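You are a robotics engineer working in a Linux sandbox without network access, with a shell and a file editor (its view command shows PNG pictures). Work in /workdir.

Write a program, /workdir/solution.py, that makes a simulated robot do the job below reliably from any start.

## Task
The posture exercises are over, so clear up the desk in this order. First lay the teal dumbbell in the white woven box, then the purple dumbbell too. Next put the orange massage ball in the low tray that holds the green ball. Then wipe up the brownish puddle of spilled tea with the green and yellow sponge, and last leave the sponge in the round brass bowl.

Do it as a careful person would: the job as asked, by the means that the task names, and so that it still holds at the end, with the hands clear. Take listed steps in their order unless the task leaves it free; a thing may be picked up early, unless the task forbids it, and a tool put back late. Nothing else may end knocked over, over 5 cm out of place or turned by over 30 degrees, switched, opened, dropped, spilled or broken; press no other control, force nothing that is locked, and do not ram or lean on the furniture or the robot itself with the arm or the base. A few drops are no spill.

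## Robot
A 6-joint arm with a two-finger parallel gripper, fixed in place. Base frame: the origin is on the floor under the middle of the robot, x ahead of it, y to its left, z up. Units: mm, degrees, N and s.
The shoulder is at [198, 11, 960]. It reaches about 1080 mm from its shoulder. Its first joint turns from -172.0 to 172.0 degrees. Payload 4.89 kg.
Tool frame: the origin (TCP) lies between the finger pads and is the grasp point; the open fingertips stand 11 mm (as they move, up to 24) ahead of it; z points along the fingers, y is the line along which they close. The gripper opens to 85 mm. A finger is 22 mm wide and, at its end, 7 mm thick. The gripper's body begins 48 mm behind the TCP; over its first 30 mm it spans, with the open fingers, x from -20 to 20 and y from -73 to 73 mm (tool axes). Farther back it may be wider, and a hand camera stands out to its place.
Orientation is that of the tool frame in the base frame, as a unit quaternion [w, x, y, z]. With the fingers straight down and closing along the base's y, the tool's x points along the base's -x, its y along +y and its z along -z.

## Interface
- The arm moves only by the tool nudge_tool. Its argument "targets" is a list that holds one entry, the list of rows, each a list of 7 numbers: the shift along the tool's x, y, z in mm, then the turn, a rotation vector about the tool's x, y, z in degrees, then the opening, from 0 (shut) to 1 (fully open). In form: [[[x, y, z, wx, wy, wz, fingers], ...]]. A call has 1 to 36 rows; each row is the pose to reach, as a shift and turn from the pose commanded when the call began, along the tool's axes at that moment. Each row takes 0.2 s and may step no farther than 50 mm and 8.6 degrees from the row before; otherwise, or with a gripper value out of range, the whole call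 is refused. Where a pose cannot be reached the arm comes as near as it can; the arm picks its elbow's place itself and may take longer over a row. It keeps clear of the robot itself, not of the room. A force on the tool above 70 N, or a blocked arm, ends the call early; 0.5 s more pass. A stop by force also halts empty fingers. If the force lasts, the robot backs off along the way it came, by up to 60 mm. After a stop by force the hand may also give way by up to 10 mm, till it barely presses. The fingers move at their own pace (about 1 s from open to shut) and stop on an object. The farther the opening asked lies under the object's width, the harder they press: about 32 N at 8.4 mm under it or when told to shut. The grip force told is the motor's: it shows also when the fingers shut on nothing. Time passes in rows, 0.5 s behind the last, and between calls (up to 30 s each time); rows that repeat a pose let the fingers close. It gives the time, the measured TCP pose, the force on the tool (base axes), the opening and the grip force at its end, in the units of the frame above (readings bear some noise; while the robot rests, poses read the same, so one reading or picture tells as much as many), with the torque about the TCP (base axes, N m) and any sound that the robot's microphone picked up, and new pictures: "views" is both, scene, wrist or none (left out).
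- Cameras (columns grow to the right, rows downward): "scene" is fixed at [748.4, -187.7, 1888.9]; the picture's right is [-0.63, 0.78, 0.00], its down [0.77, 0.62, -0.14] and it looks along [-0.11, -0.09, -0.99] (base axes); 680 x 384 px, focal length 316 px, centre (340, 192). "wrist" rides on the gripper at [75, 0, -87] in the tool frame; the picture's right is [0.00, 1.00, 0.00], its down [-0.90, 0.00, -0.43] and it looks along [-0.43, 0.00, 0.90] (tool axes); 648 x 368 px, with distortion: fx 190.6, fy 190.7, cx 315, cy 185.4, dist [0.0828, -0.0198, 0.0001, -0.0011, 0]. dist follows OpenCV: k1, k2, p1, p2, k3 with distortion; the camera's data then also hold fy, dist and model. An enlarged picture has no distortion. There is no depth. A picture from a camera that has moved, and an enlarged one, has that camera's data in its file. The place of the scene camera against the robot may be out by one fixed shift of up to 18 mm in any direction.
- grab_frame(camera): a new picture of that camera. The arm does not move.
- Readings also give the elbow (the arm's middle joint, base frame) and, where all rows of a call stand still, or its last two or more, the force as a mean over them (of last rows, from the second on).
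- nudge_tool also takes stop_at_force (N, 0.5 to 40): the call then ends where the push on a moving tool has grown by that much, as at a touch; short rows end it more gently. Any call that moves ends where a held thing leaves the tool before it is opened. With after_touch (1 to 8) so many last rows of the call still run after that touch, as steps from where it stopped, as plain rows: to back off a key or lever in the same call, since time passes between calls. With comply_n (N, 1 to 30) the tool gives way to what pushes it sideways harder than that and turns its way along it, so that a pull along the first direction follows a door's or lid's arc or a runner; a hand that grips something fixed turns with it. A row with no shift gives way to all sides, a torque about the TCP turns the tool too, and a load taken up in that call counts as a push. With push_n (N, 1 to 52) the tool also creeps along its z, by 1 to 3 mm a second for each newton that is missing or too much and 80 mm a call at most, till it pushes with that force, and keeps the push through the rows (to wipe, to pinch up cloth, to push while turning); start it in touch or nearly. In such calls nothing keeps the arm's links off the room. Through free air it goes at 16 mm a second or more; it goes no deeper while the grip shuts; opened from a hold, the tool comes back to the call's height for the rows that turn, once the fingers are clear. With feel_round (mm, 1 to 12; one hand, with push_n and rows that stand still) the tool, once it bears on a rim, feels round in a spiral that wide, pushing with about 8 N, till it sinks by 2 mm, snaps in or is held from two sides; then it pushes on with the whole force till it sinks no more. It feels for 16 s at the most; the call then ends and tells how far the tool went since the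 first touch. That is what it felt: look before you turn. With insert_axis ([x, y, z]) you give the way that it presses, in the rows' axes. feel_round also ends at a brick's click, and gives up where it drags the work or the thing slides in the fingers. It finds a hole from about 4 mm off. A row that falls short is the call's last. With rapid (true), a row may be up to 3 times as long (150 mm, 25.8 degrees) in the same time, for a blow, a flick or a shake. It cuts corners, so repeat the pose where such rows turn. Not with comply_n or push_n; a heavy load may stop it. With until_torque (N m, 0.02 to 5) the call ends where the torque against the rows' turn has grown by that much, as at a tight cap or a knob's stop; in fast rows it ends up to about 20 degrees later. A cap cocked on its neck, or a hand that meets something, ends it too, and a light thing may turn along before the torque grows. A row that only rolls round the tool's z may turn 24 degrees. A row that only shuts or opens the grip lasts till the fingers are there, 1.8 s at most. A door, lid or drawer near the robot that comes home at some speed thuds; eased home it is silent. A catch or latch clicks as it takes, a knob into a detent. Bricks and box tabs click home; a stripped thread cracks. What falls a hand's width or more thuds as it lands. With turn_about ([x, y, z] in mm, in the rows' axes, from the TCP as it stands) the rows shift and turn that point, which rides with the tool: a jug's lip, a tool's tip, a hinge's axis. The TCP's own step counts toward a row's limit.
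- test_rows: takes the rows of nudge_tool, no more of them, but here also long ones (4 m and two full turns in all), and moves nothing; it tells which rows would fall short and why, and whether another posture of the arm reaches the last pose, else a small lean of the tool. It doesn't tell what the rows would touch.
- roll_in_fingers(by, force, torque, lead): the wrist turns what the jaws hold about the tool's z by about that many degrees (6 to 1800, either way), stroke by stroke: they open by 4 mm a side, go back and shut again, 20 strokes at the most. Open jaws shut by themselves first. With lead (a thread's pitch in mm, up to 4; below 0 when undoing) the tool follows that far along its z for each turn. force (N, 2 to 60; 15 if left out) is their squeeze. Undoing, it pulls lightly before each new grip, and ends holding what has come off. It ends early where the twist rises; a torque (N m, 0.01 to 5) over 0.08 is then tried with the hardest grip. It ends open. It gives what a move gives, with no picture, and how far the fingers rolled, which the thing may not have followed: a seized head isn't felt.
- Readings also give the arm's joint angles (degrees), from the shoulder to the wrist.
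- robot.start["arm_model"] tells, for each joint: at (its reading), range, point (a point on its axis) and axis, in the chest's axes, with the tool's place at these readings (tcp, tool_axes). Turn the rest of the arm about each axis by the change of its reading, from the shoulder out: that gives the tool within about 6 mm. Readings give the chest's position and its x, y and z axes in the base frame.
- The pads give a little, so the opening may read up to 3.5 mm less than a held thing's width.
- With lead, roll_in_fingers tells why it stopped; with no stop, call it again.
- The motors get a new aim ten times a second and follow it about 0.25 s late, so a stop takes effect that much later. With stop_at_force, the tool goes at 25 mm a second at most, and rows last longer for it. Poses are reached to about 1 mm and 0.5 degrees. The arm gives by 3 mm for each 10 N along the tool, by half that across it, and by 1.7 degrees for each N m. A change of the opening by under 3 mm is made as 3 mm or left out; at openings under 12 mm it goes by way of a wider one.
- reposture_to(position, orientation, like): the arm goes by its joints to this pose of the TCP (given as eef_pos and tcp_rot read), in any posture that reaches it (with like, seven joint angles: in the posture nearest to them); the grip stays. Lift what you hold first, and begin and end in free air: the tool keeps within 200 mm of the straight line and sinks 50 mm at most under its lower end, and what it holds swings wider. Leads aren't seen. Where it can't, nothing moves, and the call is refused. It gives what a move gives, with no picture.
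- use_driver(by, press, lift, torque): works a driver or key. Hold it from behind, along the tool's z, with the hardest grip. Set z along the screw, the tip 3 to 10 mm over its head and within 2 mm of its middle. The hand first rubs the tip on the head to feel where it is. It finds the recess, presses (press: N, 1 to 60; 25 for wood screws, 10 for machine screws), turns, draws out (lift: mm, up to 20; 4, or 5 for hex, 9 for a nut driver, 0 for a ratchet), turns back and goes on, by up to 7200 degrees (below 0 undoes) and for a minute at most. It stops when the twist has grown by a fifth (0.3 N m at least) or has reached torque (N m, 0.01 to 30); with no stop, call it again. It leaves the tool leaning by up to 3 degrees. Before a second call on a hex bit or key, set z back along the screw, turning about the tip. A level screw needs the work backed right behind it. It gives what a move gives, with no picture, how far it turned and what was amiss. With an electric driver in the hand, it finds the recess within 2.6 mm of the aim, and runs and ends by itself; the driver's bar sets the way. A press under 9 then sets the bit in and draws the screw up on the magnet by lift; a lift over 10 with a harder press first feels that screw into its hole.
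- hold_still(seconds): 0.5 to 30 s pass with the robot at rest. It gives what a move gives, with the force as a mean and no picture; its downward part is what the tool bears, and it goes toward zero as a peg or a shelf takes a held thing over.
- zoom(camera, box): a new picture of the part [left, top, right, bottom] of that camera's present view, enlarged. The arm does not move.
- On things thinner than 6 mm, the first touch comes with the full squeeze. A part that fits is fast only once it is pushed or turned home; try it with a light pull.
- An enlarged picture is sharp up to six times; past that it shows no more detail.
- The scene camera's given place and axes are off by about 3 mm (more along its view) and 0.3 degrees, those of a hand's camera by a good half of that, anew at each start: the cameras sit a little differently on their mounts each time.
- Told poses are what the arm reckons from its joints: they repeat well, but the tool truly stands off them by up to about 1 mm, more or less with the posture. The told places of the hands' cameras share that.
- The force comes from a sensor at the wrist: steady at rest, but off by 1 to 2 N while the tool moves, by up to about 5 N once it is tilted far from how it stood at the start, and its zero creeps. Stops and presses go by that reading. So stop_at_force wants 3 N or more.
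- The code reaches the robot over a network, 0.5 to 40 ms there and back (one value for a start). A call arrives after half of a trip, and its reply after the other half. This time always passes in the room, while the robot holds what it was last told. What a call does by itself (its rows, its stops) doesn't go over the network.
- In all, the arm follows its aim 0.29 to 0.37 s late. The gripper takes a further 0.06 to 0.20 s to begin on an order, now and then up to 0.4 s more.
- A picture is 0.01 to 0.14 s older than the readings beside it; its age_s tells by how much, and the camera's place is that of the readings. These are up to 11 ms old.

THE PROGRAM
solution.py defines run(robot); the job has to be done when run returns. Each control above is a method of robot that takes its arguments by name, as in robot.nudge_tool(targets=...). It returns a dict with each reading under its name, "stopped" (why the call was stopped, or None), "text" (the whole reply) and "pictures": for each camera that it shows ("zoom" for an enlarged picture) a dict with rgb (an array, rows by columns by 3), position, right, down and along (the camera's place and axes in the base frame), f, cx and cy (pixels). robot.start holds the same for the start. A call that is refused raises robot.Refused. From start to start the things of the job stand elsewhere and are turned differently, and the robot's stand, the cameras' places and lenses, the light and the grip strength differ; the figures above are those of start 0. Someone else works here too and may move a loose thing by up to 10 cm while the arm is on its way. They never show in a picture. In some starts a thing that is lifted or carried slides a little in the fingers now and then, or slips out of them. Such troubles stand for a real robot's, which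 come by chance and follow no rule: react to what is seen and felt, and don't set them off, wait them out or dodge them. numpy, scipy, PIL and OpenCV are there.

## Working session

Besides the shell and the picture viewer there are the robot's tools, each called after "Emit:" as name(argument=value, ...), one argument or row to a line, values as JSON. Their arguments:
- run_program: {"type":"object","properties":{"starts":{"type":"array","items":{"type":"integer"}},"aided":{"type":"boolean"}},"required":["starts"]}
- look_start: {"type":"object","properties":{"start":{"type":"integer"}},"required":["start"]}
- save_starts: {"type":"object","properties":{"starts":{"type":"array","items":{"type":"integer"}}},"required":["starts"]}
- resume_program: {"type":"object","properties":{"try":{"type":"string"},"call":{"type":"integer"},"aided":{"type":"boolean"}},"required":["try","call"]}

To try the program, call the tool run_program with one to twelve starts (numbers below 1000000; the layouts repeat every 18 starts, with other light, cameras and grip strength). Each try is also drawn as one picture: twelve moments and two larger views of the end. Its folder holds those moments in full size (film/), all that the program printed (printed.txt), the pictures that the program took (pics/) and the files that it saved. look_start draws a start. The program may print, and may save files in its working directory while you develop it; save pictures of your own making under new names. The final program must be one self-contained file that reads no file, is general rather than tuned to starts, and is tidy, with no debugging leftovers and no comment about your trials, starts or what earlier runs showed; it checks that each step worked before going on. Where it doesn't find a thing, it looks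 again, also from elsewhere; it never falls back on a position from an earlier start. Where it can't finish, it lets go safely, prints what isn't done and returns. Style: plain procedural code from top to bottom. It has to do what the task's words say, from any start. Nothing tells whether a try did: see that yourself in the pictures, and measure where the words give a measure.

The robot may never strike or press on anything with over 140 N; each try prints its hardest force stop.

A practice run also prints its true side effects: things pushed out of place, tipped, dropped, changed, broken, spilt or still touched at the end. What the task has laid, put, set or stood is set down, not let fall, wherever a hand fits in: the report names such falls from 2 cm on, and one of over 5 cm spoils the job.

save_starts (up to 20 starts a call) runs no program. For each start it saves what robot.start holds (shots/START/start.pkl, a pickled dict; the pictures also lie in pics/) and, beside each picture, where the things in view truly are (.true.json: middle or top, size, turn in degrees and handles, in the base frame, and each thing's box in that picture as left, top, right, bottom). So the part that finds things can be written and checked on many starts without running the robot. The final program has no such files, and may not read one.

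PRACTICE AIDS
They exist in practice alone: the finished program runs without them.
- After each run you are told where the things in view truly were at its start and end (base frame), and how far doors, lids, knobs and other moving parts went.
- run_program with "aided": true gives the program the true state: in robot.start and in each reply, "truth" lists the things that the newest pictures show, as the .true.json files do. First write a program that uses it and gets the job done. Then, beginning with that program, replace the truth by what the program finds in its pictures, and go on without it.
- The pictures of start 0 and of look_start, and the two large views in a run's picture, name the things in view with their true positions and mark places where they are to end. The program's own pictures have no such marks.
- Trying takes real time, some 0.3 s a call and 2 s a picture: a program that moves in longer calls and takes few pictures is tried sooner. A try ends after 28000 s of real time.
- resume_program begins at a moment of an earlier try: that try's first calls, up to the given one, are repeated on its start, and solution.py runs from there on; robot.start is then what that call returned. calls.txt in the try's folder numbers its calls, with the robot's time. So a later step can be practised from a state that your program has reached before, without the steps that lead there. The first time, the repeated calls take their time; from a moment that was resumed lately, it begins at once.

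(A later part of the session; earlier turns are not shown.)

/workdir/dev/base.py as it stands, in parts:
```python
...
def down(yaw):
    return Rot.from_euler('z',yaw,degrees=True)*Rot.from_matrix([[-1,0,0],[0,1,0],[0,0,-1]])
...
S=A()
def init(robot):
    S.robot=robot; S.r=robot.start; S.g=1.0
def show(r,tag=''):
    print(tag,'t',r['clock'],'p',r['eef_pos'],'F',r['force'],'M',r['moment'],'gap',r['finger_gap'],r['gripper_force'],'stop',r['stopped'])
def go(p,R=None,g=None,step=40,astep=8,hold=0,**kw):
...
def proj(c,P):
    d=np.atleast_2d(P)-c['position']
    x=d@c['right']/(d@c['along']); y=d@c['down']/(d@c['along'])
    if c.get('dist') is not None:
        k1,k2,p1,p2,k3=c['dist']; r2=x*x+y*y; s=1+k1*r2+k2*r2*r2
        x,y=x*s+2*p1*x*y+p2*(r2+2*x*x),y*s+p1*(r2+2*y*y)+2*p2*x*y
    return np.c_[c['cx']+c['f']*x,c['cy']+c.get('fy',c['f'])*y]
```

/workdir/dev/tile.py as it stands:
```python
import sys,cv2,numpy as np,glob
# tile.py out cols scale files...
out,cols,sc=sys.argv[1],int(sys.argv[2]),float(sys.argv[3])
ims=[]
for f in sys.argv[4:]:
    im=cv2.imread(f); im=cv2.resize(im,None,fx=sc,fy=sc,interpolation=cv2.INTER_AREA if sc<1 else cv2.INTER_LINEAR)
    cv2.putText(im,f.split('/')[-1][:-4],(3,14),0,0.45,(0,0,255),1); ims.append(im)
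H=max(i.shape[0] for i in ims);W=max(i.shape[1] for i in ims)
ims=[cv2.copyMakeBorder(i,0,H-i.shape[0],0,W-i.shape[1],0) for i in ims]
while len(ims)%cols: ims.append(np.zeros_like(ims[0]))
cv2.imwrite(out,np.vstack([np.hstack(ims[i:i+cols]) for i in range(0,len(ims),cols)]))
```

View /workdir/dev/t.png

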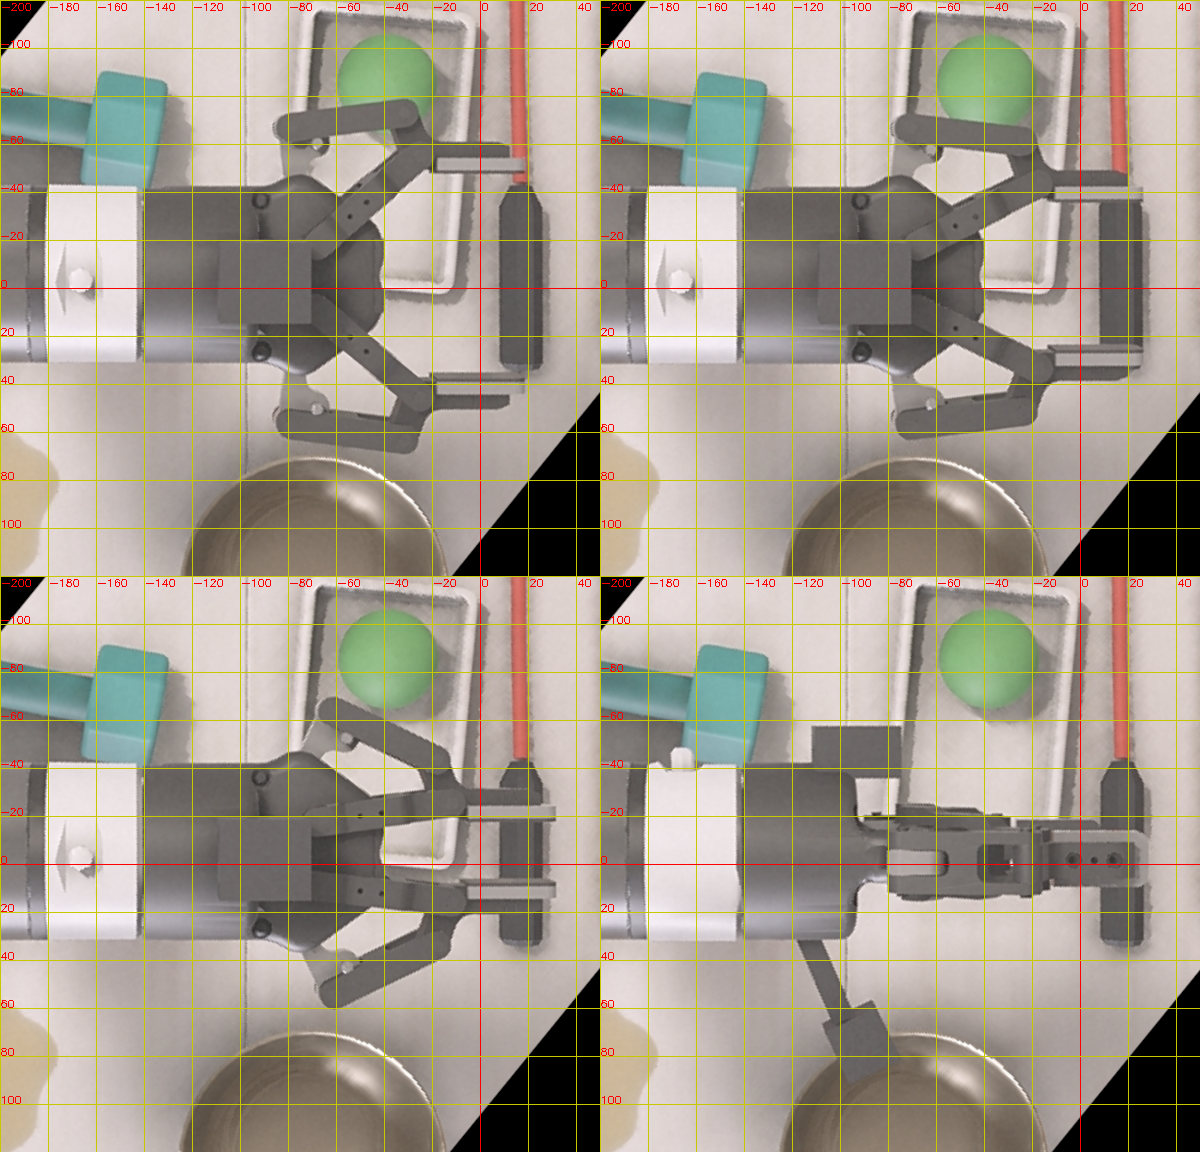

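```bash
cd /workdir; cat >> dev/base.py <<'E'
import json
def load(path):
    c={k:(np.array(v) if isinstance(v,list) else v) for k,v in json.load(open(path+'.json')).items()}
    c['rgb']=cv2.imread(path+'.png')[:,:,::-1].copy(); return c
def gridview(c,ctr,yaw,hx,hy,s,step=20):
    X,Y=np.meshgrid(np.arange(-hx,hx,1/s),np.arange(-hy,hy,1/s))
    P=np.array(ctr)+Rot.from_euler('z',yaw,degrees=True).apply(np.stack([X,Y,0*X],-1).reshape(-1,3))
    uv=proj(c,P).reshape(*X.shape,2).astype('f4')
    im=cv2.remap(c['rgb'][:,:,::-1].copy(),uv[...,0],uv[...,1],1); o=im.copy()
    for a in range(-int(hx//step)*step,int(hx),step):
        cv2.line(im,(int((a+hx)*s),0),(int((a+hx)*s),999),(0,0,255) if a==0 else (0,200,200),1); cv2.putText(o,str(a),(int((a+hx)*s)+1,10),0,.3,(0,0,255))
    for a in range(-int(hy//step)*step,int(hy),step):
        cv2.line(im,(0,int((a+hy)*s)),(999,int((a+hy)*s)),(0,0,255) if a==0 else (0,200,200),1); cv2.putText(o,str(a),(0,int((a+hy)*s)-1),0,.3,(0,0,255))
    return cv2.addWeighted(im,.4,o,.6,0)
E
cat > dev/gr.py <<'E'
import sys; sys.path.insert(0,'/workdir/dev')
from base import *
P='runs/002_start0/pics/'
a=gridview(load(P+'009_zoom'),[669,-585,726],-86,170,140,2)
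b=gridview(load(P+'007_wrist'),[669,-585,846],-86,170,140,2)
c=gridview(load(P+'006_zoom'),[673,-210,748],10,113.3,50,3,10)
d=gridview(load(P+'011_zoom'),[702,-370,741],-9,113.3,50,3,10)
e=gridview(load(P+'016_zoom'),[905,-188,745],-85,113.3,65,3,10)
f=gridview(load(P+'020_zoom'),[859,85,780],0,113.3,65,3,10)
cv2.imwrite('dev/t.png',np.vstack([np.hstack([a,b]),np.hstack([c,d]),np.hstack([e,f])]))
E
python3 dev/gr.py
```

```text
(no output)
```

View /workdir/dev/t.png

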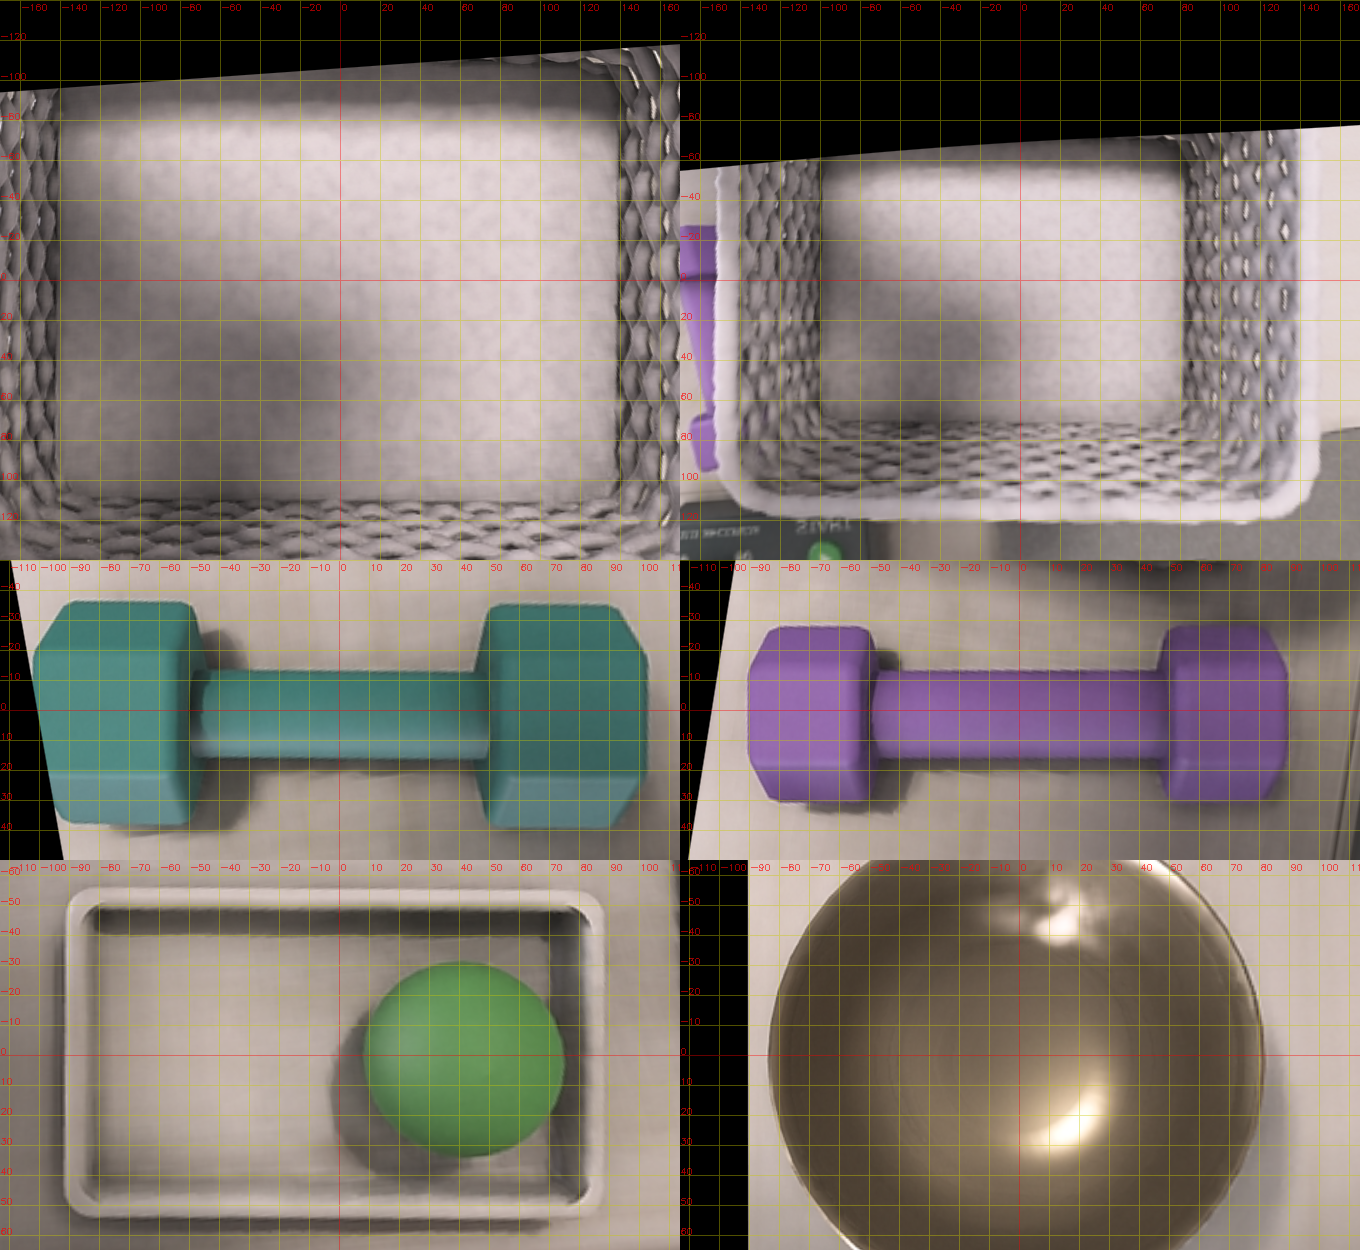

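```bash
cd /workdir; python3 - <<'E'
import sys; sys.path.insert(0,'/workdir/dev')
from base import *
a=gridview(load('runs/002_start0/pics/018_zoom'),[650,0,715],0,113,113,2)
cv2.imwrite('dev/t.png',a)
c=load('runs/002_start0/pics/018_zoom'); h=cv2.cvtColor(c['rgb'],cv2.COLOR_RGB2HSV)
m=(h[...,0]>14)&(h[...,0]<30)&(h[...,1]>55); m[:120]=0; m[260:]=0; m[:,:420]=0
v,u=np.nonzero(m); d=c['along']+np.outer((u-c['cx'])/c['f'],c['right'])+np.outer((v-c['cy'])/c['f'],c['down'])
P=c['position']+d*((715-c['position'][2])/d[:,2])[:,None]; print(P.min(0),P.max(0),P.mean(0), np.median(h[m],0))
E
cat > solution.py <<'E'
import sys,pickle; sys.path.insert(0,'/workdir/dev')
from base import *
def run(robot):
    init(robot)
    R=down(2.5)
    go([636,-99,900],R,hold=2); show(go([636,-99,749],R,step=25,hold=2,views='wrist'))
    for g in (58,54,50,46,42):
        show(go(S.r['eef_pos'],R,g=g/85,hold=4),'g%d'%g)
    show(go([636,-99,800],R,step=10,hold=3,views='wrist'))
    def look():
        go([700,20,900],R,hold=2); robot.zoom(camera='wrist',box=[165,0,465,260])
    look()
    go([655,-70,770],R,hold=3); show(S.r)
    show(go([655,-70,735],R,step=3,stop_at_force=3),'touch'); print(S.r['text'])
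    show(robot.hold_still(seconds=.5))
    rows=[[0,k*8.,0,0,0,0,S.g] for k in range(1,14)]
    S.r=robot.nudge_tool(targets=[rows],push_n=6,views='both'); print(S.r['text'])
    rows=[[0,k*8.,0,0,0,0,S.g] for k in range(1,12)]
    S.r=robot.nudge_tool(targets=[rows],push_n=6,views='both'); print(S.r['text'])
    go(np.array(S.r['eef_pos'])+[0,0,40],R,step=10)
    look()
    go([400,-300,1050],R); robot.zoom(camera='scene',box=[340,215,460,290])
E
```

```text
[619.69573874  -4.38212387 715.        ] [698.03448512  99.09874669 715.        ] [656.92546259  48.80971599 715.        ] [ 17.  84. 130.]
```

Emit:
run_program(
  starts=[0],
  aided=true,
)

```text
start 0: the program ran to its end; ended at 38 s after 20 calls; force stops 0; side effects: sponge is still touched; picture: runs/005_start0/film.png
truly, at the start (base frame, mm): dumbbell middle [673.0, -210.0, 748.0], turned 10.0 degrees; woven box middle [669.0, -585.0, 782.0], turned -86.0 degrees; dumbbell middle [702.0, -370.0, 741.0], turned -9.0 degrees; massage ball middle [776.0, -96.0, 746.0], turned 72.0 degrees; ball tray top [905.0, -188.0, 721.0], turned -85.0 degrees; sponge middle [636.0, -99.0, 731.0]; medium metal bowl middle [859.0, 85.0, 748.0], turned 33.0 degrees
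truly, at the end (base frame, mm): dumbbell middle [673.0, -210.0, 748.0], turned 10.0 degrees; woven box middle [669.0, -585.0, 782.0], turned -86.0 degrees; dumbbell middle [702.0, -370.0, 741.0], turned -9.0 degrees; massage ball middle [776.0, -96.0, 746.0], turned 72.0 degrees; ball tray top [905.0, -188.0, 721.0], turned -85.0 degrees; sponge middle [400.0, -301.0, 1023.0]; medium metal bowl middle [859.0, 85.0, 748.0], turned 33.0 degrees
truly, parts that move: timer dial turns from 0 (shut) to 270 (open) degrees: 0 at the start, 0 to 0 on the way, 0 at the end; start key slides from 0 (shut) to 2 (open) mm: -0 at the start, -0 to -0 on the way, -0 at the end
 F [0.1, 0.1, 0.1] M [0.0, 0.0, 0.02] gap 85.2 0.1 stop None
g58 t 8.1 p [636.6, -99.5, 750.1] F [-0.3, 0.2, 2.2] M [0.03, -0.07, 0.01] gap 59.3 3.0 stop None
g54 t 9.8 p [636.6, -99.4, 750.2] F [0.2, 0.3, 3.3] M [-0.01, -0.01, 0.01] gap 54.7 4.2 stop None
g50 t 11.5 p [636.6, -99.4, 750.6] F [0.3, 0.6, 3.4] M [-0.03, 0.01, 0.01] gap 51.1 5.3 stop None
g46 t 13.2 p [636.7, -99.6, 751.1] F [0.1, 0.3, 4.5] M [0.0, -0.03, -0.01] gap 47.3 6.2 stop None
g42 t 14.9 p [636.8, -99.7, 751.1] F [-0.1, 0.3, 5.8] M [-0.01, -0.03, 0.01] gap 43.7 8.1 stop None
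 t 17.2 p [635.6, -99.1, 798.3] F [0.2, 0.4, -1.0] M [-0.04, 0.03, -0.01] gap 43.2 4.9 stop None
 t 21.6 p [655.2, -70.8, 770.4] F [-0.4, 0.3, -0.2] M [-0.04, -0.07, 0.02] gap 43.2 5.4 stop None
touch t 23.7 p [655.3, -70.5, 755.8] F [0.5, -0.1, 1.6] M [0.02, 0.07, 0.01] gap 43.2 6.4 stop stopped in row 8: the force on the tool changed by as much as was asked; the commanded pose now lies on the row's line, as far along as the tool got
clock: 23.7
eef_pos: [655.3, -70.5, 755.8]
tcp_rot: [-0.001, -0.02, 1.0, 0.0]
force: [0.5, -0.1, 1.6]
moment: [0.02, 0.07, 0.01]
finger_gap: 43.2
gripper_force: 6.4
joint angles: [-19.7, 35.1, 0.0, 107.1, 142.1, 90.1, -22.0]
elbow: [292.0, -76.1, 1307.9]
joints allow a turn about the tool's z of: [190.0, -150.0]
chest position: [-0.2, 0.1, 960.0]
chest axes: [[1.0, 0.0, 0.0], [0.0, 1.0, 0.0], [0.0, 0.0, 1.0]]
stopped in row 8: the force on the tool changed by as much as was asked; the commanded pose now lies on the row's line, as far along as the tool got
 t 24.7 p [655.2, -70.4, 756.0] F [0.4, -0.2, 1.8] M [0.01, 0.06, 0.01] gap 43.2 5.8 stop None
clock: 28.0
eef_pos: [650.8, 32.5, 750.7]
tcp_rot: [0.0, -0.02, 1.0, -0.003]
force: [0.0, -3.4, 4.9]
moment: [-0.06, -0.05, 0.01]
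finger_gap: 43.7
gripper_force: 7.3
joint angles: [-9.8, 35.0, 0.0, 108.6, 143.7, 90.3, -12.1]
elbow: [301.0, -35.1, 1307.9]
joints allow a turn about the tool's z of: [180.0, -160.0]
chest position: [-0.3, -0.0, 960.0]
chest axes: [[1.0, 0.0, 0.0001], [0.0, 1.0, 0.0001], [-0.0001, -0.0001, 1.0]]
clock: 30.9
eef_pos: [646.9, 120.4, 749.0]
tcp_rot: [0.0, -0.02, 1.0, -0.004]
force: [0.4, -3.9, 6.1]
moment: [-0.14, 0.0, 0.0]
finger_gap: 43.7
gripper_force: 7.5
joint angles: [-1.2, 35.8, 0.0, 107.3, 143.2, 90.4, -3.5]
elbow: [309.0, 2.0, 1305.0]
joints allow a turn about the tool's z of: [170.0, -170.0]
chest position: [-0.3, -0.0, 960.0]
chest axes: [[1.0, 0.0, 0.0001], [0.0, 1.0, 0.0001], [-0.0001, -0.0001, 1.0]]
```

```bash
cd /workdir; ls runs/005_start0/pics/*.png; python3 dev/tile.py dev/t.png 2 0.8 $(ls runs/005_start0/pics/*_{wrist,zoom}.png | sort | tail -n +2)
```

```text
runs/005_start0/pics/000_scene.png
runs/005_start0/pics/000_wrist.png
runs/005_start0/pics/002_wrist.png
runs/005_start0/pics/010_wrist.png
runs/005_start0/pics/013_zoom.png
runs/005_start0/pics/018_scene.png
runs/005_start0/pics/018_wrist.png
runs/005_start0/pics/019_scene.png
runs/005_start0/pics/019_wrist.png
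runs/005_start0/pics/022_zoom.png
runs/005_start0/pics/025_zoom.png
```

View /workdir/dev/t.png

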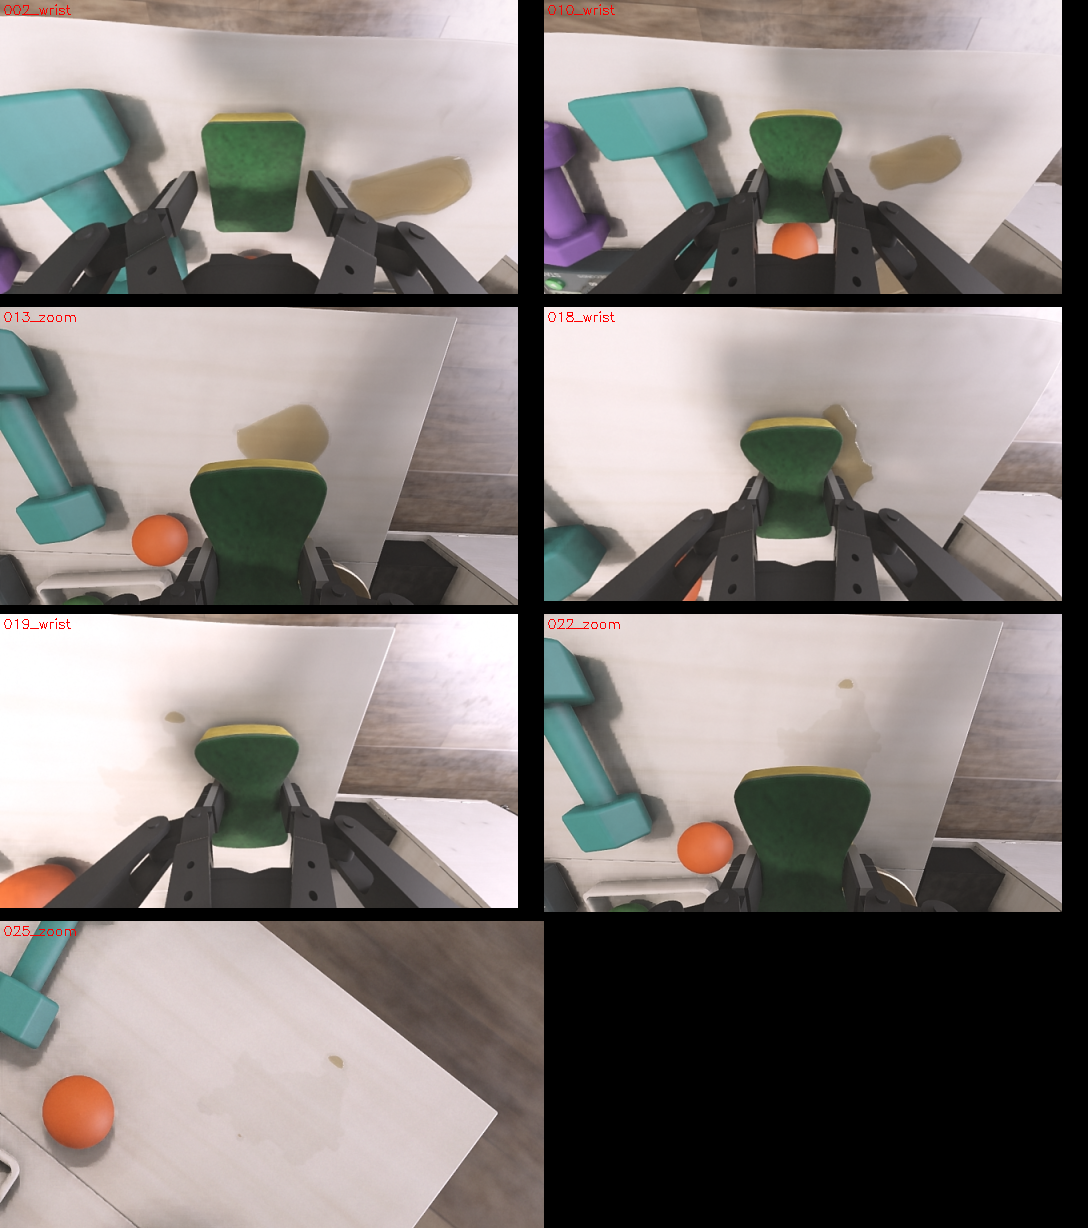

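Emit:
save_starts(
  starts=[18,19,20,21,22,23,24,25,26,27,28,29,30,31,32,33,34,35,36,37],
)

```text
shots/18: start.pkl, pics/000_scene.true.json, pics/000_wrist.true.json
shots/19: start.pkl, pics/000_scene.true.json, pics/000_wrist.true.json
shots/20: start.pkl, pics/000_scene.true.json, pics/000_wrist.true.json
shots/21: start.pkl, pics/000_scene.true.json, pics/000_wrist.true.json
shots/22: start.pkl, pics/000_scene.true.json, pics/000_wrist.true.json
shots/23: start.pkl, pics/000_scene.true.json, pics/000_wrist.true.json
shots/24: start.pkl, pics/000_scene.true.json, pics/000_wrist.true.json
shots/25: start.pkl, pics/000_scene.true.json, pics/000_wrist.true.json
shots/26: start.pkl, pics/000_scene.true.json, pics/000_wrist.true.json
shots/27: start.pkl, pics/000_scene.true.json, pics/000_wrist.true.json
shots/28: start.pkl, pics/000_scene.true.json, pics/000_wrist.true.json
shots/29: start.pkl, pics/000_scene.true.json, pics/000_wrist.true.json
shots/30: start.pkl, pics/000_scene.true.json, pics/000_wrist.true.json
shots/31: start.pkl, pics/000_scene.true.json, pics/000_wrist.true.json
shots/32: start.pkl, pics/000_scene.true.json, pics/000_wrist.true.json
shots/33: start.pkl, pics/000_scene.true.json, pics/000_wrist.true.json
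shots/34: start.pkl, pics/000_scene.true.json, pics/000_wrist.true.json
shots/35: start.pkl, pics/000_scene.true.json, pics/000_wrist.true.json
shots/36: start.pkl, pics/000_scene.true.json, pics/000_wrist.true.json
shots/37: start.pkl, pics/000_scene.true.json, pics/000_wrist.true.json
```

```bash
cd /workdir; cat > dev/col.py <<'E'
import sys,pickle,json; sys.path.insert(0,'/workdir/dev')
from base import *
np.set_printoptions(precision=2,suppress=True,linewidth=200)
D={}
for s in range(38):
    c=pickle.load(open(f'shots/{s}/start.pkl','rb'))['pictures']['scene']
    rgb=cv2.GaussianBlur(c['rgb'].astype('f4')/255,(0,0),.7)
    top=rgb.max(2); pale=(rgb.min(2)>.75*top)&(top<.98)&(top>np.percentile(top,70))
    white=np.median(rgb[pale],0); hsv=cv2.cvtColor(rgb/white,cv2.COLOR_RGB2HSV)
    D.setdefault('white',[]).append(white)
    for t in json.load(open(f'shots/{s}/pics/000_scene.true.json'))['things']:
        n=t['name']
        p=np.array(t.get('centre',t.get('top')),float)
        if n=='dumbbell':
            n='teal' if t['size'][0]>180 else 'purple'; a=np.radians(t['yaw']); p+=68*np.array([np.cos(a),np.sin(a),0])
        if 'bowl' in n: p+=[40,0,20]
        u,v=proj(c,p)[0].round().astype(int)
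        D.setdefault(n,[]).append(np.median(hsv[v-2:v+3,u-2:u+3].reshape(-1,3),0))
for n,v in D.items():
    print(n,*np.percentile(v,[0,10,50,90,100],axis=0).T)
E
python3 dev/col.py; python3 dev/tile.py dev/t.png 4 0.5 shots/{18..37}/pics/000_scene.png
```

```text
white [0.71 0.79 0.85 0.9  0.96] [0.67 0.74 0.81 0.86 0.93] [0.65 0.7  0.8  0.86 0.94]
teal [171.24 172.86 176.24 178.16 183.5 ] [0.4  0.43 0.44 0.46 0.47] [0.47 0.65 0.76 0.82 0.84]
woven box [ 10.12 201.3  238.8  276.55 345.93] [0.01 0.01 0.02 0.04 0.06] [0.99 1.04 1.07 1.11 1.15]
purple [259.85 266.09 269.1  272.82 274.29] [0.25 0.35 0.38 0.4  0.41] [0.74 0.84 0.94 1.   1.02]
massage ball [16.67 18.27 19.   20.08 21.13] [0.53 0.59 0.69 0.72 0.73] [0.94 0.96 1.02 1.07 1.12]
ball tray [ 38.13  41.14  49.36 115.91 123.27] [0.01 0.03 0.07 0.23 0.42] [0.63 0.81 0.89 0.95 0.99]
sponge [123.56 126.24 129.76 131.98 135.21] [0.37 0.39 0.41 0.42 0.42] [0.34 0.41 0.5  0.53 0.55]
medium metal bowl [35.76 37.09 38.93 40.92 43.65] [0.17 0.2  0.24 0.27 0.28] [0.39 0.46 0.52 0.73 0.87]
```

View /workdir/dev/t.png

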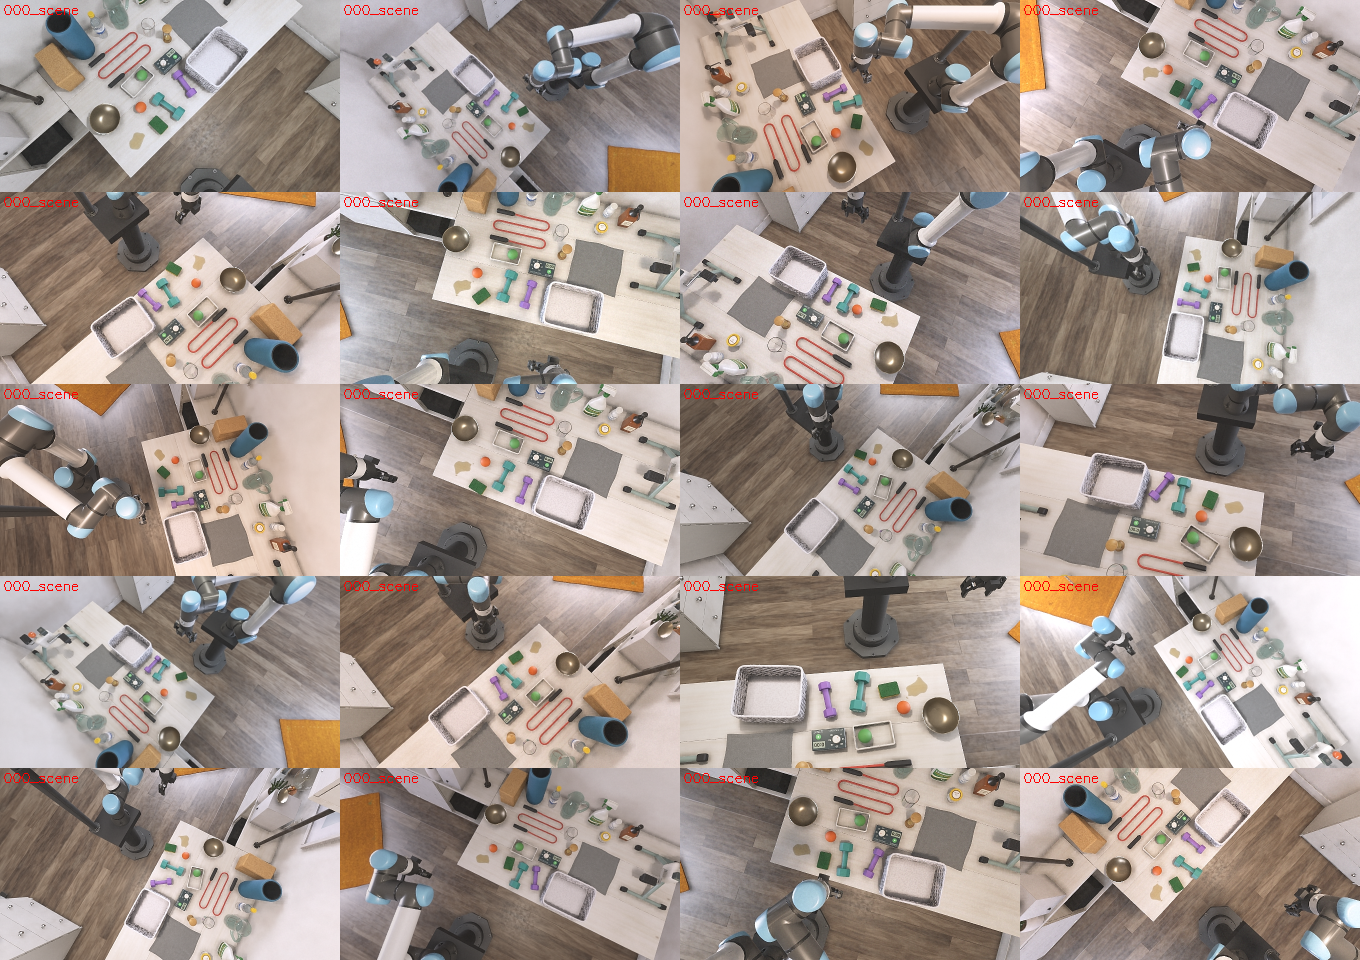

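```bash
cd /workdir; cat > dev/p0_head.py <<'E'
"""Clear the desk: both dumbbells into the box, the ball into the tray, wipe up the tea, the sponge into the bowl.

The scene camera finds the things roughly and the hand camera measures them just before each grasp and
each set-down. Lengths are in mm and angles in degrees. A pose is a pair (position, rotation matrix).
"""
import itertools

import cv2
import numpy as np
from scipy.optimize import least_squares, minimize
from scipy.spatial.transform import Rotation

UP = np.array([0.0, 0.0, 1.0])
TOOL_DOWN = np.diag([-1.0, 1.0, -1.0])
USUAL_DESK_HEIGHT = 715.0

# Loose things: size along their own x, y and z, colour (hue from, hue to, least saturation), the width that
# the fingers grip, and how far the middle lies above what the thing rests on.
LOOSE = {
    "teal dumbbell": dict(shape="dumbbell", size=(187, 74, 65), colour=(158, 194, 0.22), width=29, rest=32.5),
    "purple dumbbell": dict(shape="dumbbell", size=(168, 58, 52), colour=(252, 296, 0.19), width=29, rest=26),
    "orange ball": dict(shape="ball", size=(63, 63, 63), colour=(6, 29, 0.42), width=63, rest=31.5),
    "green ball": dict(shape="ball", size=(63, 63, 63), colour=(90, 145, 0.22), width=63, rest=31.5),
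    "sponge": dict(shape="sponge", size=(90, 60, 32), colour=(90, 150, 0.22), width=60, rest=16),
}
HANDLE_LENGTH = 100.0

# Containers: half length, half width and corner radius of the rim's middle line, the wall's thickness, and
# the heights of the rim and of the floor over the desk.
CONTAINERS = {
    "box": dict(half=(145, 115), corner=24, wall=10, rim=135, floor=10),
    "tray": dict(half=(83.5, 49), corner=7, wall=7, rim=30, floor=6),
    "bowl": dict(half=(81, 81), corner=81, wall=4, rim=65, floor=7),
}


# ---------------------------------------------------------------- geometry

def turn(axis, degrees):
    """Rotation matrix (or matrices) about a base axis, given by its letter."""
    return Rotation.from_euler(axis, np.asarray(degrees, float)[..., None], degrees=True).as_matrix()


def spin(vector):
    """Rotation matrix (or matrices) of a rotation vector."""
    return Rotation.from_rotvec(vector, degrees=True).as_matrix()


def spin_of(matrix):
    return Rotation.from_matrix(matrix).as_rotvec(degrees=True)


def unit(vector):
    return vector / np.maximum(np.linalg.norm(vector, axis=-1, keepdims=True), 1e-9)


def heading(matrix):
    """Direction of a frame's x axis, seen from above."""
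    return np.degrees(np.arctan2(matrix[..., 1, 0], matrix[..., 0, 0]))


def ring(x, radius, corners):
    angles = np.arange(corners) * 2 * np.pi / corners
    return np.column_stack([np.full(corners, float(x)), radius * np.cos(angles), radius * np.sin(angles)])


def rounded_rectangle(half, corner, spacing):
    """Evenly spaced points on the outline of a rectangle with round corners."""
    angles = np.radians(np.concatenate([np.linspace(90 * k, 90 * k + 90, 16) for k in range(4)]))
    centres = np.repeat([[1, 1], [-1, 1], [-1, -1], [1, -1]], 16, axis=0) * (np.array(half) - corner)
    line = centres + corner * np.column_stack([np.cos(angles), np.sin(angles)])
    line = np.vstack([line, line[:1]])
    run = np.concatenate([[0], np.cumsum(np.linalg.norm(np.diff(line, axis=0), axis=1))])
    stations = np.linspace(0, run[-1], int(run[-1] / spacing), endpoint=False)
    return np.column_stack([np.interp(stations, run, line[:, k]) for k in range(2)])


def convex_parts(name):
    """A loose thing as a list of convex parts, each given by points in the thing's own frame."""
    length, width, height = LOOSE[name]["size"]
    shape = LOOSE[name]["shape"]
    if shape == "dumbbell":
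        radius = (width / 2 + height / 3 ** 0.5) / 2
        inner, outer = HANDLE_LENGTH / 2, length / 2
        head = np.vstack([ring(inner, radius - 3, 6), ring(inner + 3, radius, 6),
                          ring(outer - 3, radius, 6), ring(outer, radius - 3, 6)])
        handle = np.vstack([ring(x, LOOSE[name]["width"] / 2, 16) for x in (-inner - 10, inner + 10)])
        return [head, -head, handle]
    if shape == "ball":
        return [np.vstack([ring(length / 2 * np.sin(a), length / 2 * np.cos(a), 24)
                           for a in np.radians(np.arange(-84, 85, 12))])]
    edge = rounded_rectangle((length / 2, width / 2), 6, 4)
    return [np.vstack([np.column_stack([edge, np.full(len(edge), z)]) for z in (-height / 2, height / 2)])]


def fingertip_reach(gap):
    """How far the fingertips stand ahead of the TCP at this opening."""
    return np.sqrt(57.0 ** 2 - (gap / 2 - 6) ** 2) - 32.7


def hand_parts(gap):
    """The hand as groups of spheres (x, y, z, radius) in the tool frame: both fingers first, then the rest."""
    tip, pad = fingertip_reach(gap), gap / 2
    finger = [(x, pad + 3.5, tip - 3.5, 3.5) for x in (-7.5, 0, 7.5)]
    finger += [(x, pad + 6.3, tip - back, 6.5) for x in (-5, 5) for back in (13, 24, 35)]
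    knuckle, root = np.array([pad + 24.5, tip - 49]), np.array([62, -58 - 0.32 * gap])
    link = [(x, *(knuckle + (root - knuckle) * k / 4), 7) for x in (-8, 8) for k in range(5)]
    link += [(x, y, z, 8) for x in (-12, 12) for y, z in ((pad + 8, tip - 45), (13, -75))]
    finger, link, mirror = np.array(finger), np.array(link), np.array([1, -1, 1, 1])
    palm = np.array([(0, y, z, 20) for y in (-21, 0, 21) for z in (-66, -86)], float)
    rear = np.array([(0, 0, -125, 40), (0, 0, -155, 40), (0, 0, -190, 42), (0, 0, -242, 62),
                     (-38, 0, -96, 21), (80, 0, -99, 22), (55, 0, -113, 10)], float)
    return [finger, finger * mirror, link, link * mirror, palm, rear]

E
cat > dev/p1_vision.py <<'E'

# ---------------------------------------------------------------- pictures

def project(view, points):
    offset = points - view["position"]
    depth = np.maximum(offset @ view["along"], 2.0)
    return np.stack([view["cx"] + view["f"] * (offset @ view["right"]) / depth,
                     view["cy"] + view["f"] * (offset @ view["down"]) / depth], axis=-1)


def back_project(view, pixels, height):
    """Where the rays through these pixels meet the level plane at this height."""
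    rays = (view["along"] + np.outer((pixels[:, 0] - view["cx"]) / view["f"], view["right"])
            + np.outer((pixels[:, 1] - view["cy"]) / view["f"], view["down"]))
    return view["position"] + rays * ((height - view["position"][2]) / np.minimum(rays[:, 2], -0.05))[:, None]


def outlines(view, parts, pose):
    """The outline in the picture of each convex part."""
    projected = [project(view, pose[0] + part @ pose[1].T) for part in parts]
    return [pixels[cv2.convexHull(pixels.astype(np.float32), returnPoints=False)[:, 0]] for pixels in projected]


def silhouette(view, parts, pose, margin=0):
    mask = np.zeros(view["seen"].shape, np.uint8)
    for outline in outlines(view, parts, pose):
        cv2.fillConvexPoly(mask, np.round(np.clip(outline, -3000, 3000) * 8).astype(np.int32), 1, shift=3)
    return grow(mask, margin)


def grow(mask, pixels):
    kernel = cv2.getStructuringElement(cv2.MORPH_ELLIPSE, (2 * pixels + 1, 2 * pixels + 1))
    return cv2.dilate(mask.astype(np.uint8), kernel) > 0


def prepare(picture):
    """A view: the picture without distortion, in colours measured against the pale desk."""
    view = {key: np.array(picture[key], float) for key in ("position", "right", "down", "along")}
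    view.update(f=picture["f"], cx=picture["cx"] - 0.5, cy=picture["cy"] - 0.5)
    rgb = picture["rgb"].astype(np.float32) / 255
    seen = np.ones(rgb.shape[:2], np.float32)
    if picture.get("dist") is not None:
        lens = np.array([[view["f"], 0, view["cx"]], [0, picture.get("fy", view["f"]), view["cy"]], [0, 0, 1]])
        plain = np.array([[view["f"], 0, view["cx"]], [0, view["f"], view["cy"]], [0, 0, 1]])
        rgb, seen = (cv2.undistort(layer, lens, np.array(picture["dist"], float), None, plain) for layer in (rgb, seen))
    rgb = cv2.GaussianBlur(rgb, (0, 0), 0.7)
    brightest = rgb.max(axis=2)
    pale = (rgb.min(axis=2) > 0.75 * brightest) & (brightest >= np.percentile(brightest, 65))
    white = np.median(rgb[pale], axis=0) if pale.any() else np.ones(3, np.float32)
    view["rgb"] = rgb / np.maximum(white, 0.05)
    view["hsv"] = cv2.cvtColor(view["rgb"], cv2.COLOR_RGB2HSV)
    view["seen"] = ~grow(np.pad(seen < 0.99, 1, constant_values=True), 2)[1:-1, 1:-1]
    return view


def hide_hand(view, tool, gap):
    """Mark the pixels that the hand covers as unseen."""
    steps = np.vstack([np.eye(3), -np.eye(3)])
    parts = [(group[:, None, :3] + group[:, None, 3:] * steps).reshape(-1, 3) for group in hand_parts(gap)[:-1]]
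    view["seen"] = view["seen"] & ~silhouette(view, parts, tool, 5)


def hue_mask(hsv, low, high, saturation, value=0.07):
    return (hsv[..., 0] > low) & (hsv[..., 0] < high) & (hsv[..., 1] > saturation) & (hsv[..., 2] > value)


def colour_mask(view, name):
    mask = hue_mask(view["hsv"], *LOOSE[name]["colour"])
    if name == "sponge":
        mask |= hue_mask(view["hsv"], 43, 91, 0.3)
    return cv2.morphologyEx(mask.astype(np.uint8), cv2.MORPH_OPEN, np.ones((3, 3), np.uint8)) > 0


def top_view(view, layer, centre, height, half, cell):
    """A layer of the view as seen from straight above on a level plane; also what is seen, and the cells' places."""
    ticks = np.arange(-half, half + cell, cell)
    places = np.stack(np.meshgrid(centre[0] + ticks, centre[1] + ticks), axis=-1)
    pixels = project(view, np.dstack([places, np.full(places.shape[:2], height)])).astype(np.float32)
    pixels_per_cell = cell * view["f"] / max(view["position"][2] - height, 50)
    if pixels_per_cell > 1.5:
        layer = cv2.GaussianBlur(layer, (0, 0), 0.35 * pixels_per_cell)
    seen = cv2.remap(view["seen"].astype(np.float32), pixels, None, cv2.INTER_LINEAR) > 0.99
    return cv2.remap(layer, pixels, None, cv2.INTER_LINEAR), seen, places


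# ---------------------------------------------------------------- finding loose things

def fit_outline(view, parts, mask, pose, slack):
    """Shift and turn a pose till the thing's outline lies on the mask's edge.

    slack tells how far it may be expected to go along and about each of its own axes; 0 holds it.
    """
    edge = mask & grow(~mask, 1) & ~grow(~view["seen"], 1)
    pixels = np.argwhere(edge)[:, ::-1].astype(float)
    pixels = pixels[::max(1, len(pixels) // 250)]
    if len(pixels) < 12:
        return pose
    slack = np.array(slack, float)
    free = slack > 0
    pixel_size = max((pose[0] - view["position"]) @ view["along"], 50) / view["f"]

    def moved(values):
        change = np.zeros(6)
        change[free] = values
        return pose[0] + pose[1] @ change[:3], pose[1] @ spin(change[3:])

    def misfit(values, tolerance):
        distance = np.full(len(pixels), np.inf)
        for outline in outlines(view, parts, moved(values)):
            sides = np.roll(outline, -1, axis=0) - outline
            normals = unit(np.column_stack([sides[:, 1], -sides[:, 0]]))
            distance = np.minimum(distance, (pixels @ normals.T - (outline * normals).sum(axis=1)).max(axis=1))
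        error = (distance + 0.5) / tolerance
        # An edge inside the outline may be that of something in front, so it pulls less than one outside.
        cost = np.where(error > 0, 2 * (np.sqrt(1 + error ** 2) - 1), np.log1p(error ** 2))
        return np.concatenate([np.sign(error) * np.sqrt(cost), values / slack[free]])

    values = np.zeros(free.sum())
    for tolerance in (max(2.5, 6 / pixel_size), max(1.0, 1 / pixel_size)):
        values = least_squares(misfit, values, args=(tolerance,), max_nfev=25, xtol=1e-3, ftol=1e-4).x
    return moved(values)


def agreement(view, parts, mask, pose):
    """How well a pose's silhouette and the mask agree (0 to 1), and the share of the silhouette that is seen."""
    shape = silhouette(view, parts, pose)
    whole = sum(cv2.contourArea(outline.astype(np.float32)) for outline in outlines(view, parts, pose))
    union = ((shape | mask) & view["seen"]).sum()
    return (shape & mask & view["seen"]).sum() / max(union, 1), (shape & view["seen"]).sum() / max(whole, 1)


def find_loose(view, name, level, near=None, radius=np.inf):
    """The best match for a loose thing that rests on about this level: its pose and quality, or None."""
    spec, parts = LOOSE[name], convex_parts(name)
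    height = level + spec["rest"]
    footprint = spec["size"][0] * spec["size"][1]
    count, labels, stats, middles = cv2.connectedComponentsWithStats(
        (colour_mask(view, name) & view["seen"]).astype(np.uint8))
    places = back_project(view, middles, height)
    pixel_size = ((places - view["position"]) @ view["along"]) / view["f"]
    areas = stats[:, cv2.CC_STAT_AREA] * pixel_size ** 2
    best = None
    for label in np.argsort(-areas):
        if label == 0 or not 0.15 * footprint < areas[label] < 6 * footprint:
            continue
        if near is not None and np.linalg.norm(places[label, :2] - near[:2]) > radius:
            continue
        members = [label]
        if spec["shape"] == "dumbbell":
            members = [k for k in range(1, count) if areas[k] > 0.03 * footprint
                       and np.linalg.norm(places[k] - places[label]) < spec["size"][0]]
        mask = np.isin(labels, members)
        points = back_project(view, np.argwhere(mask)[:, ::-1], height)
        axis = np.linalg.eigh(np.cov(points[:, :2].T))[1][:, -1]
        yaw = np.degrees(np.arctan2(axis[1], axis[0]))
        for extra in (0, 60, 120) if name == "sponge" else (0,):
            slack = (50, 50, 0, 0, 0, 0 if spec["shape"] == "ball" else 40)
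            pose = fit_outline(view, parts, mask, (points.mean(axis=0), turn("z", yaw + extra)), slack)
            quality, share = agreement(view, parts, mask, pose)
            if share > 0.4 and (best is None or quality > best["quality"]):
                best = dict(pose=pose, quality=quality, share=share, mask=mask)
    return best


# ---------------------------------------------------------------- finding containers

def blur_seen(layer, seen, sigma):
    weight = seen.astype(np.float32)
    return cv2.GaussianBlur(layer * weight, (0, 0), sigma) / np.maximum(cv2.GaussianBlur(weight, (0, 0), sigma), 1e-3)


def rim_evidence(name, rgb, seen, cell):
    """Maps that tell a container's rim, each with how far outside the rim's middle line it is to be read."""
    wall = CONTAINERS[name]["wall"]
    grey = rgb.mean(axis=2)
    if name == "bowl":
        warmth = (rgb[..., 0] - rgb[..., 2]) / np.maximum(rgb[..., 0], 0.05)
        brass = np.clip((warmth - 0.1) / 0.06, -1, 1)
        brass[hue_mask(cv2.cvtColor(rgb, cv2.COLOR_RGB2HSV), 60, 360, 0.1) | (warmth > 0.55)] = -1
        shade = np.clip((0.72 - grey) / 0.2, -1, 1)
        return [(0.25 * brass, -7), (0.25 * brass, -20), (0.25 * shade, -5), (-0.125 * shade, 6), (-0.125 * brass, 7)]
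    around = blur_seen(grey, seen, wall / cell)
    ridge = np.clip((blur_seen(grey, seen, 0.2 * wall / cell) - around) / (0.1 * np.maximum(around, 0.1)), -1, 1)
    coloured = cv2.cvtColor(rgb, cv2.COLOR_RGB2HSV)[..., 1] > 0.2
    return [(0.65 * np.where(coloured, -1, ridge), 0), (-0.35 * ridge, -wall)]


def find_container(view, name, desk, centre, radius, holding=None):
    """The best match for a container's rim within radius of centre: its pose and quality.

    holding is a point that must lie inside it.
    """
    spec = CONTAINERS[name]
    cell = 1.5 if name == "tray" else 2.5
    span = int(np.hypot(*spec["half"]) / cell) + 8
    rim_height = desk + spec["rim"] - 0.3 * spec["wall"]
    rgb, seen, places = top_view(view, view["rgb"], centre, rim_height, radius + (span + 8) * cell, cell)
    layers = []
    for evidence, offset in rim_evidence(name, rgb, seen, cell):
        line = rounded_rectangle(np.add(spec["half"], offset), max(spec["corner"] + offset, 1), 3)
        layers.append(((evidence * seen).astype(np.float32), line))
    middles = places[span:-span, span:-span]
    allowed = np.linalg.norm(middles - centre[:2], axis=2) <= radius
    best = (-np.inf, None)
    for yaw in (0,) if name == "bowl" else np.arange(0, 180, 3.0):
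        axes = turn("z", yaw)[:2, :2]
        score = 0
        for evidence, line in layers:
            template = np.zeros((2 * span + 1, 2 * span + 1), np.float32)
            np.add.at(template, tuple(np.round(line @ axes.T / cell + span).astype(int).T[::-1]), 1 / len(line))
            score = score + cv2.matchTemplate(evidence, template, cv2.TM_CCORR)
        fits = allowed
        if holding is not None:
            fits = fits & (np.abs((holding[:2] - middles) @ axes) < np.subtract(spec["half"], 18)).all(axis=2)
        score = np.where(fits, score, -np.inf)
        cell_index = np.unravel_index(score.argmax(), score.shape)
        if score[cell_index] > best[0]:
            best = (score[cell_index], np.append(middles[cell_index], yaw))
    if best[1] is None:
        return None

    def mean_along(layer, line, guess):
        cells = ((guess[:2] + line @ turn("z", guess[2])[:2, :2].T - places[0, 0]) / cell).astype(np.float32)
        return float(cv2.remap(layer, cells[None], None, cv2.INTER_LINEAR).mean())

    result = minimize(lambda guess: -sum(mean_along(*layer, guess) for layer in layers), best[1], method="Nelder-Mead",
                      options=dict(initial_simplex=best[1] + np.vstack([np.zeros(3), 1.5 * np.eye(3)]), xatol=0.1))
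    share = mean_along(seen.astype(np.float32), layers[0][1], result.x)
    return dict(pose=(np.append(result.x[:2], desk), turn("z", result.x[2])),
                quality=-result.fun / max(share, 0.3), share=share)

E
cat > dev/t_scene.py <<'E'
import sys,pickle,json,time
exec(open('dev/p0_head.py').read()+open('dev/p1_vision.py').read())
np.set_printoptions(precision=1,suppress=True,linewidth=200)
def truth(L):
    T={}
    for t in L:
        n=t['name']; p=np.array(t.get('centre',t.get('top')),float); y=t.get('yaw',0)
        if n=='dumbbell': n='teal dumbbell' if t['size'][0]>180 else 'purple dumbbell'
        elif n=='massage ball': n='orange ball' if 'orange ball' not in T else 'green ball'
        elif n=='sponge':
            c=np.array(t['corners'])[:,:2]; a,b=c[1]-c[0],c[2]-c[1]; a=a if a@a>b@b else b; y=np.degrees(np.arctan2(a[1],a[0]))
        n={'woven box':'box','ball tray':'tray','medium metal bowl':'bowl'}.get(n,n); T[n]=(p,y)
    return T
if __name__=='__main__':
  for s in range(int(sys.argv[1]),int(sys.argv[2])):
    t0=time.time()
    v=prepare(pickle.load(open(f'shots/{s}/start.pkl','rb'))['pictures']['scene'])
    T=truth(json.load(open(f'shots/{s}/pics/000_scene.true.json'))['things'])
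    F={n:find_loose(v,n,715,np.array([700,-200]),650) for n in LOOSE}
    for n in ('box','bowl'): F[n]=find_container(v,n,715,np.array([750,-250]),650)
    g=F['green ball']['pose'][0]; F['tray']=find_container(v,'tray',715,g,70,g)
    sh=np.median([F[n]['pose'][0][:2]-T[n][0][:2] for n in T if F.get(n)],0)
    o=f'{s} {sh} '
    for n,f in F.items():
        if f is None: o+=n[:4]+' NONE|'; continue
        e=''
        if n in T: e='%.0f'%np.linalg.norm(f['pose'][0][:2]-T[n][0][:2]-sh)+('' if 'ball' in n or n=='bowl' else '/%.0f'%((heading(f['pose'][1])-T[n][1]+90)%180-90))
        o+='%s %.2f %s|'%(n[:4],f['quality'],e)
    print(o,'%.1fs'%(time.time()-t0))
E
python3 dev/t_scene.py 0 38
```

```text
Traceback (most recent call last):
  File "/workdir/dev/t_scene.py", line 19, in <module>
    F={n:find_loose(v,n,715,np.array([700,-200]),650) for n in LOOSE}
         ~~~~~~~~~~^^^^^^^^^^^^^^^^^^^^^^^^^^^^^^^^^^
  File "<string>", line 272, in find_loose
  File "<string>", line 234, in fit_outline
  File "<string>", line 223, in misfit
  File "<string>", line 135, in outlines
cv2.error: OpenCV(4.12.0) /io/opencv/modules/imgproc/src/convhull.cpp:143: error: (-215:Assertion failed) total >= 0 && (depth == CV_32F || depth == CV_32S) in function 'convexHull'
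```

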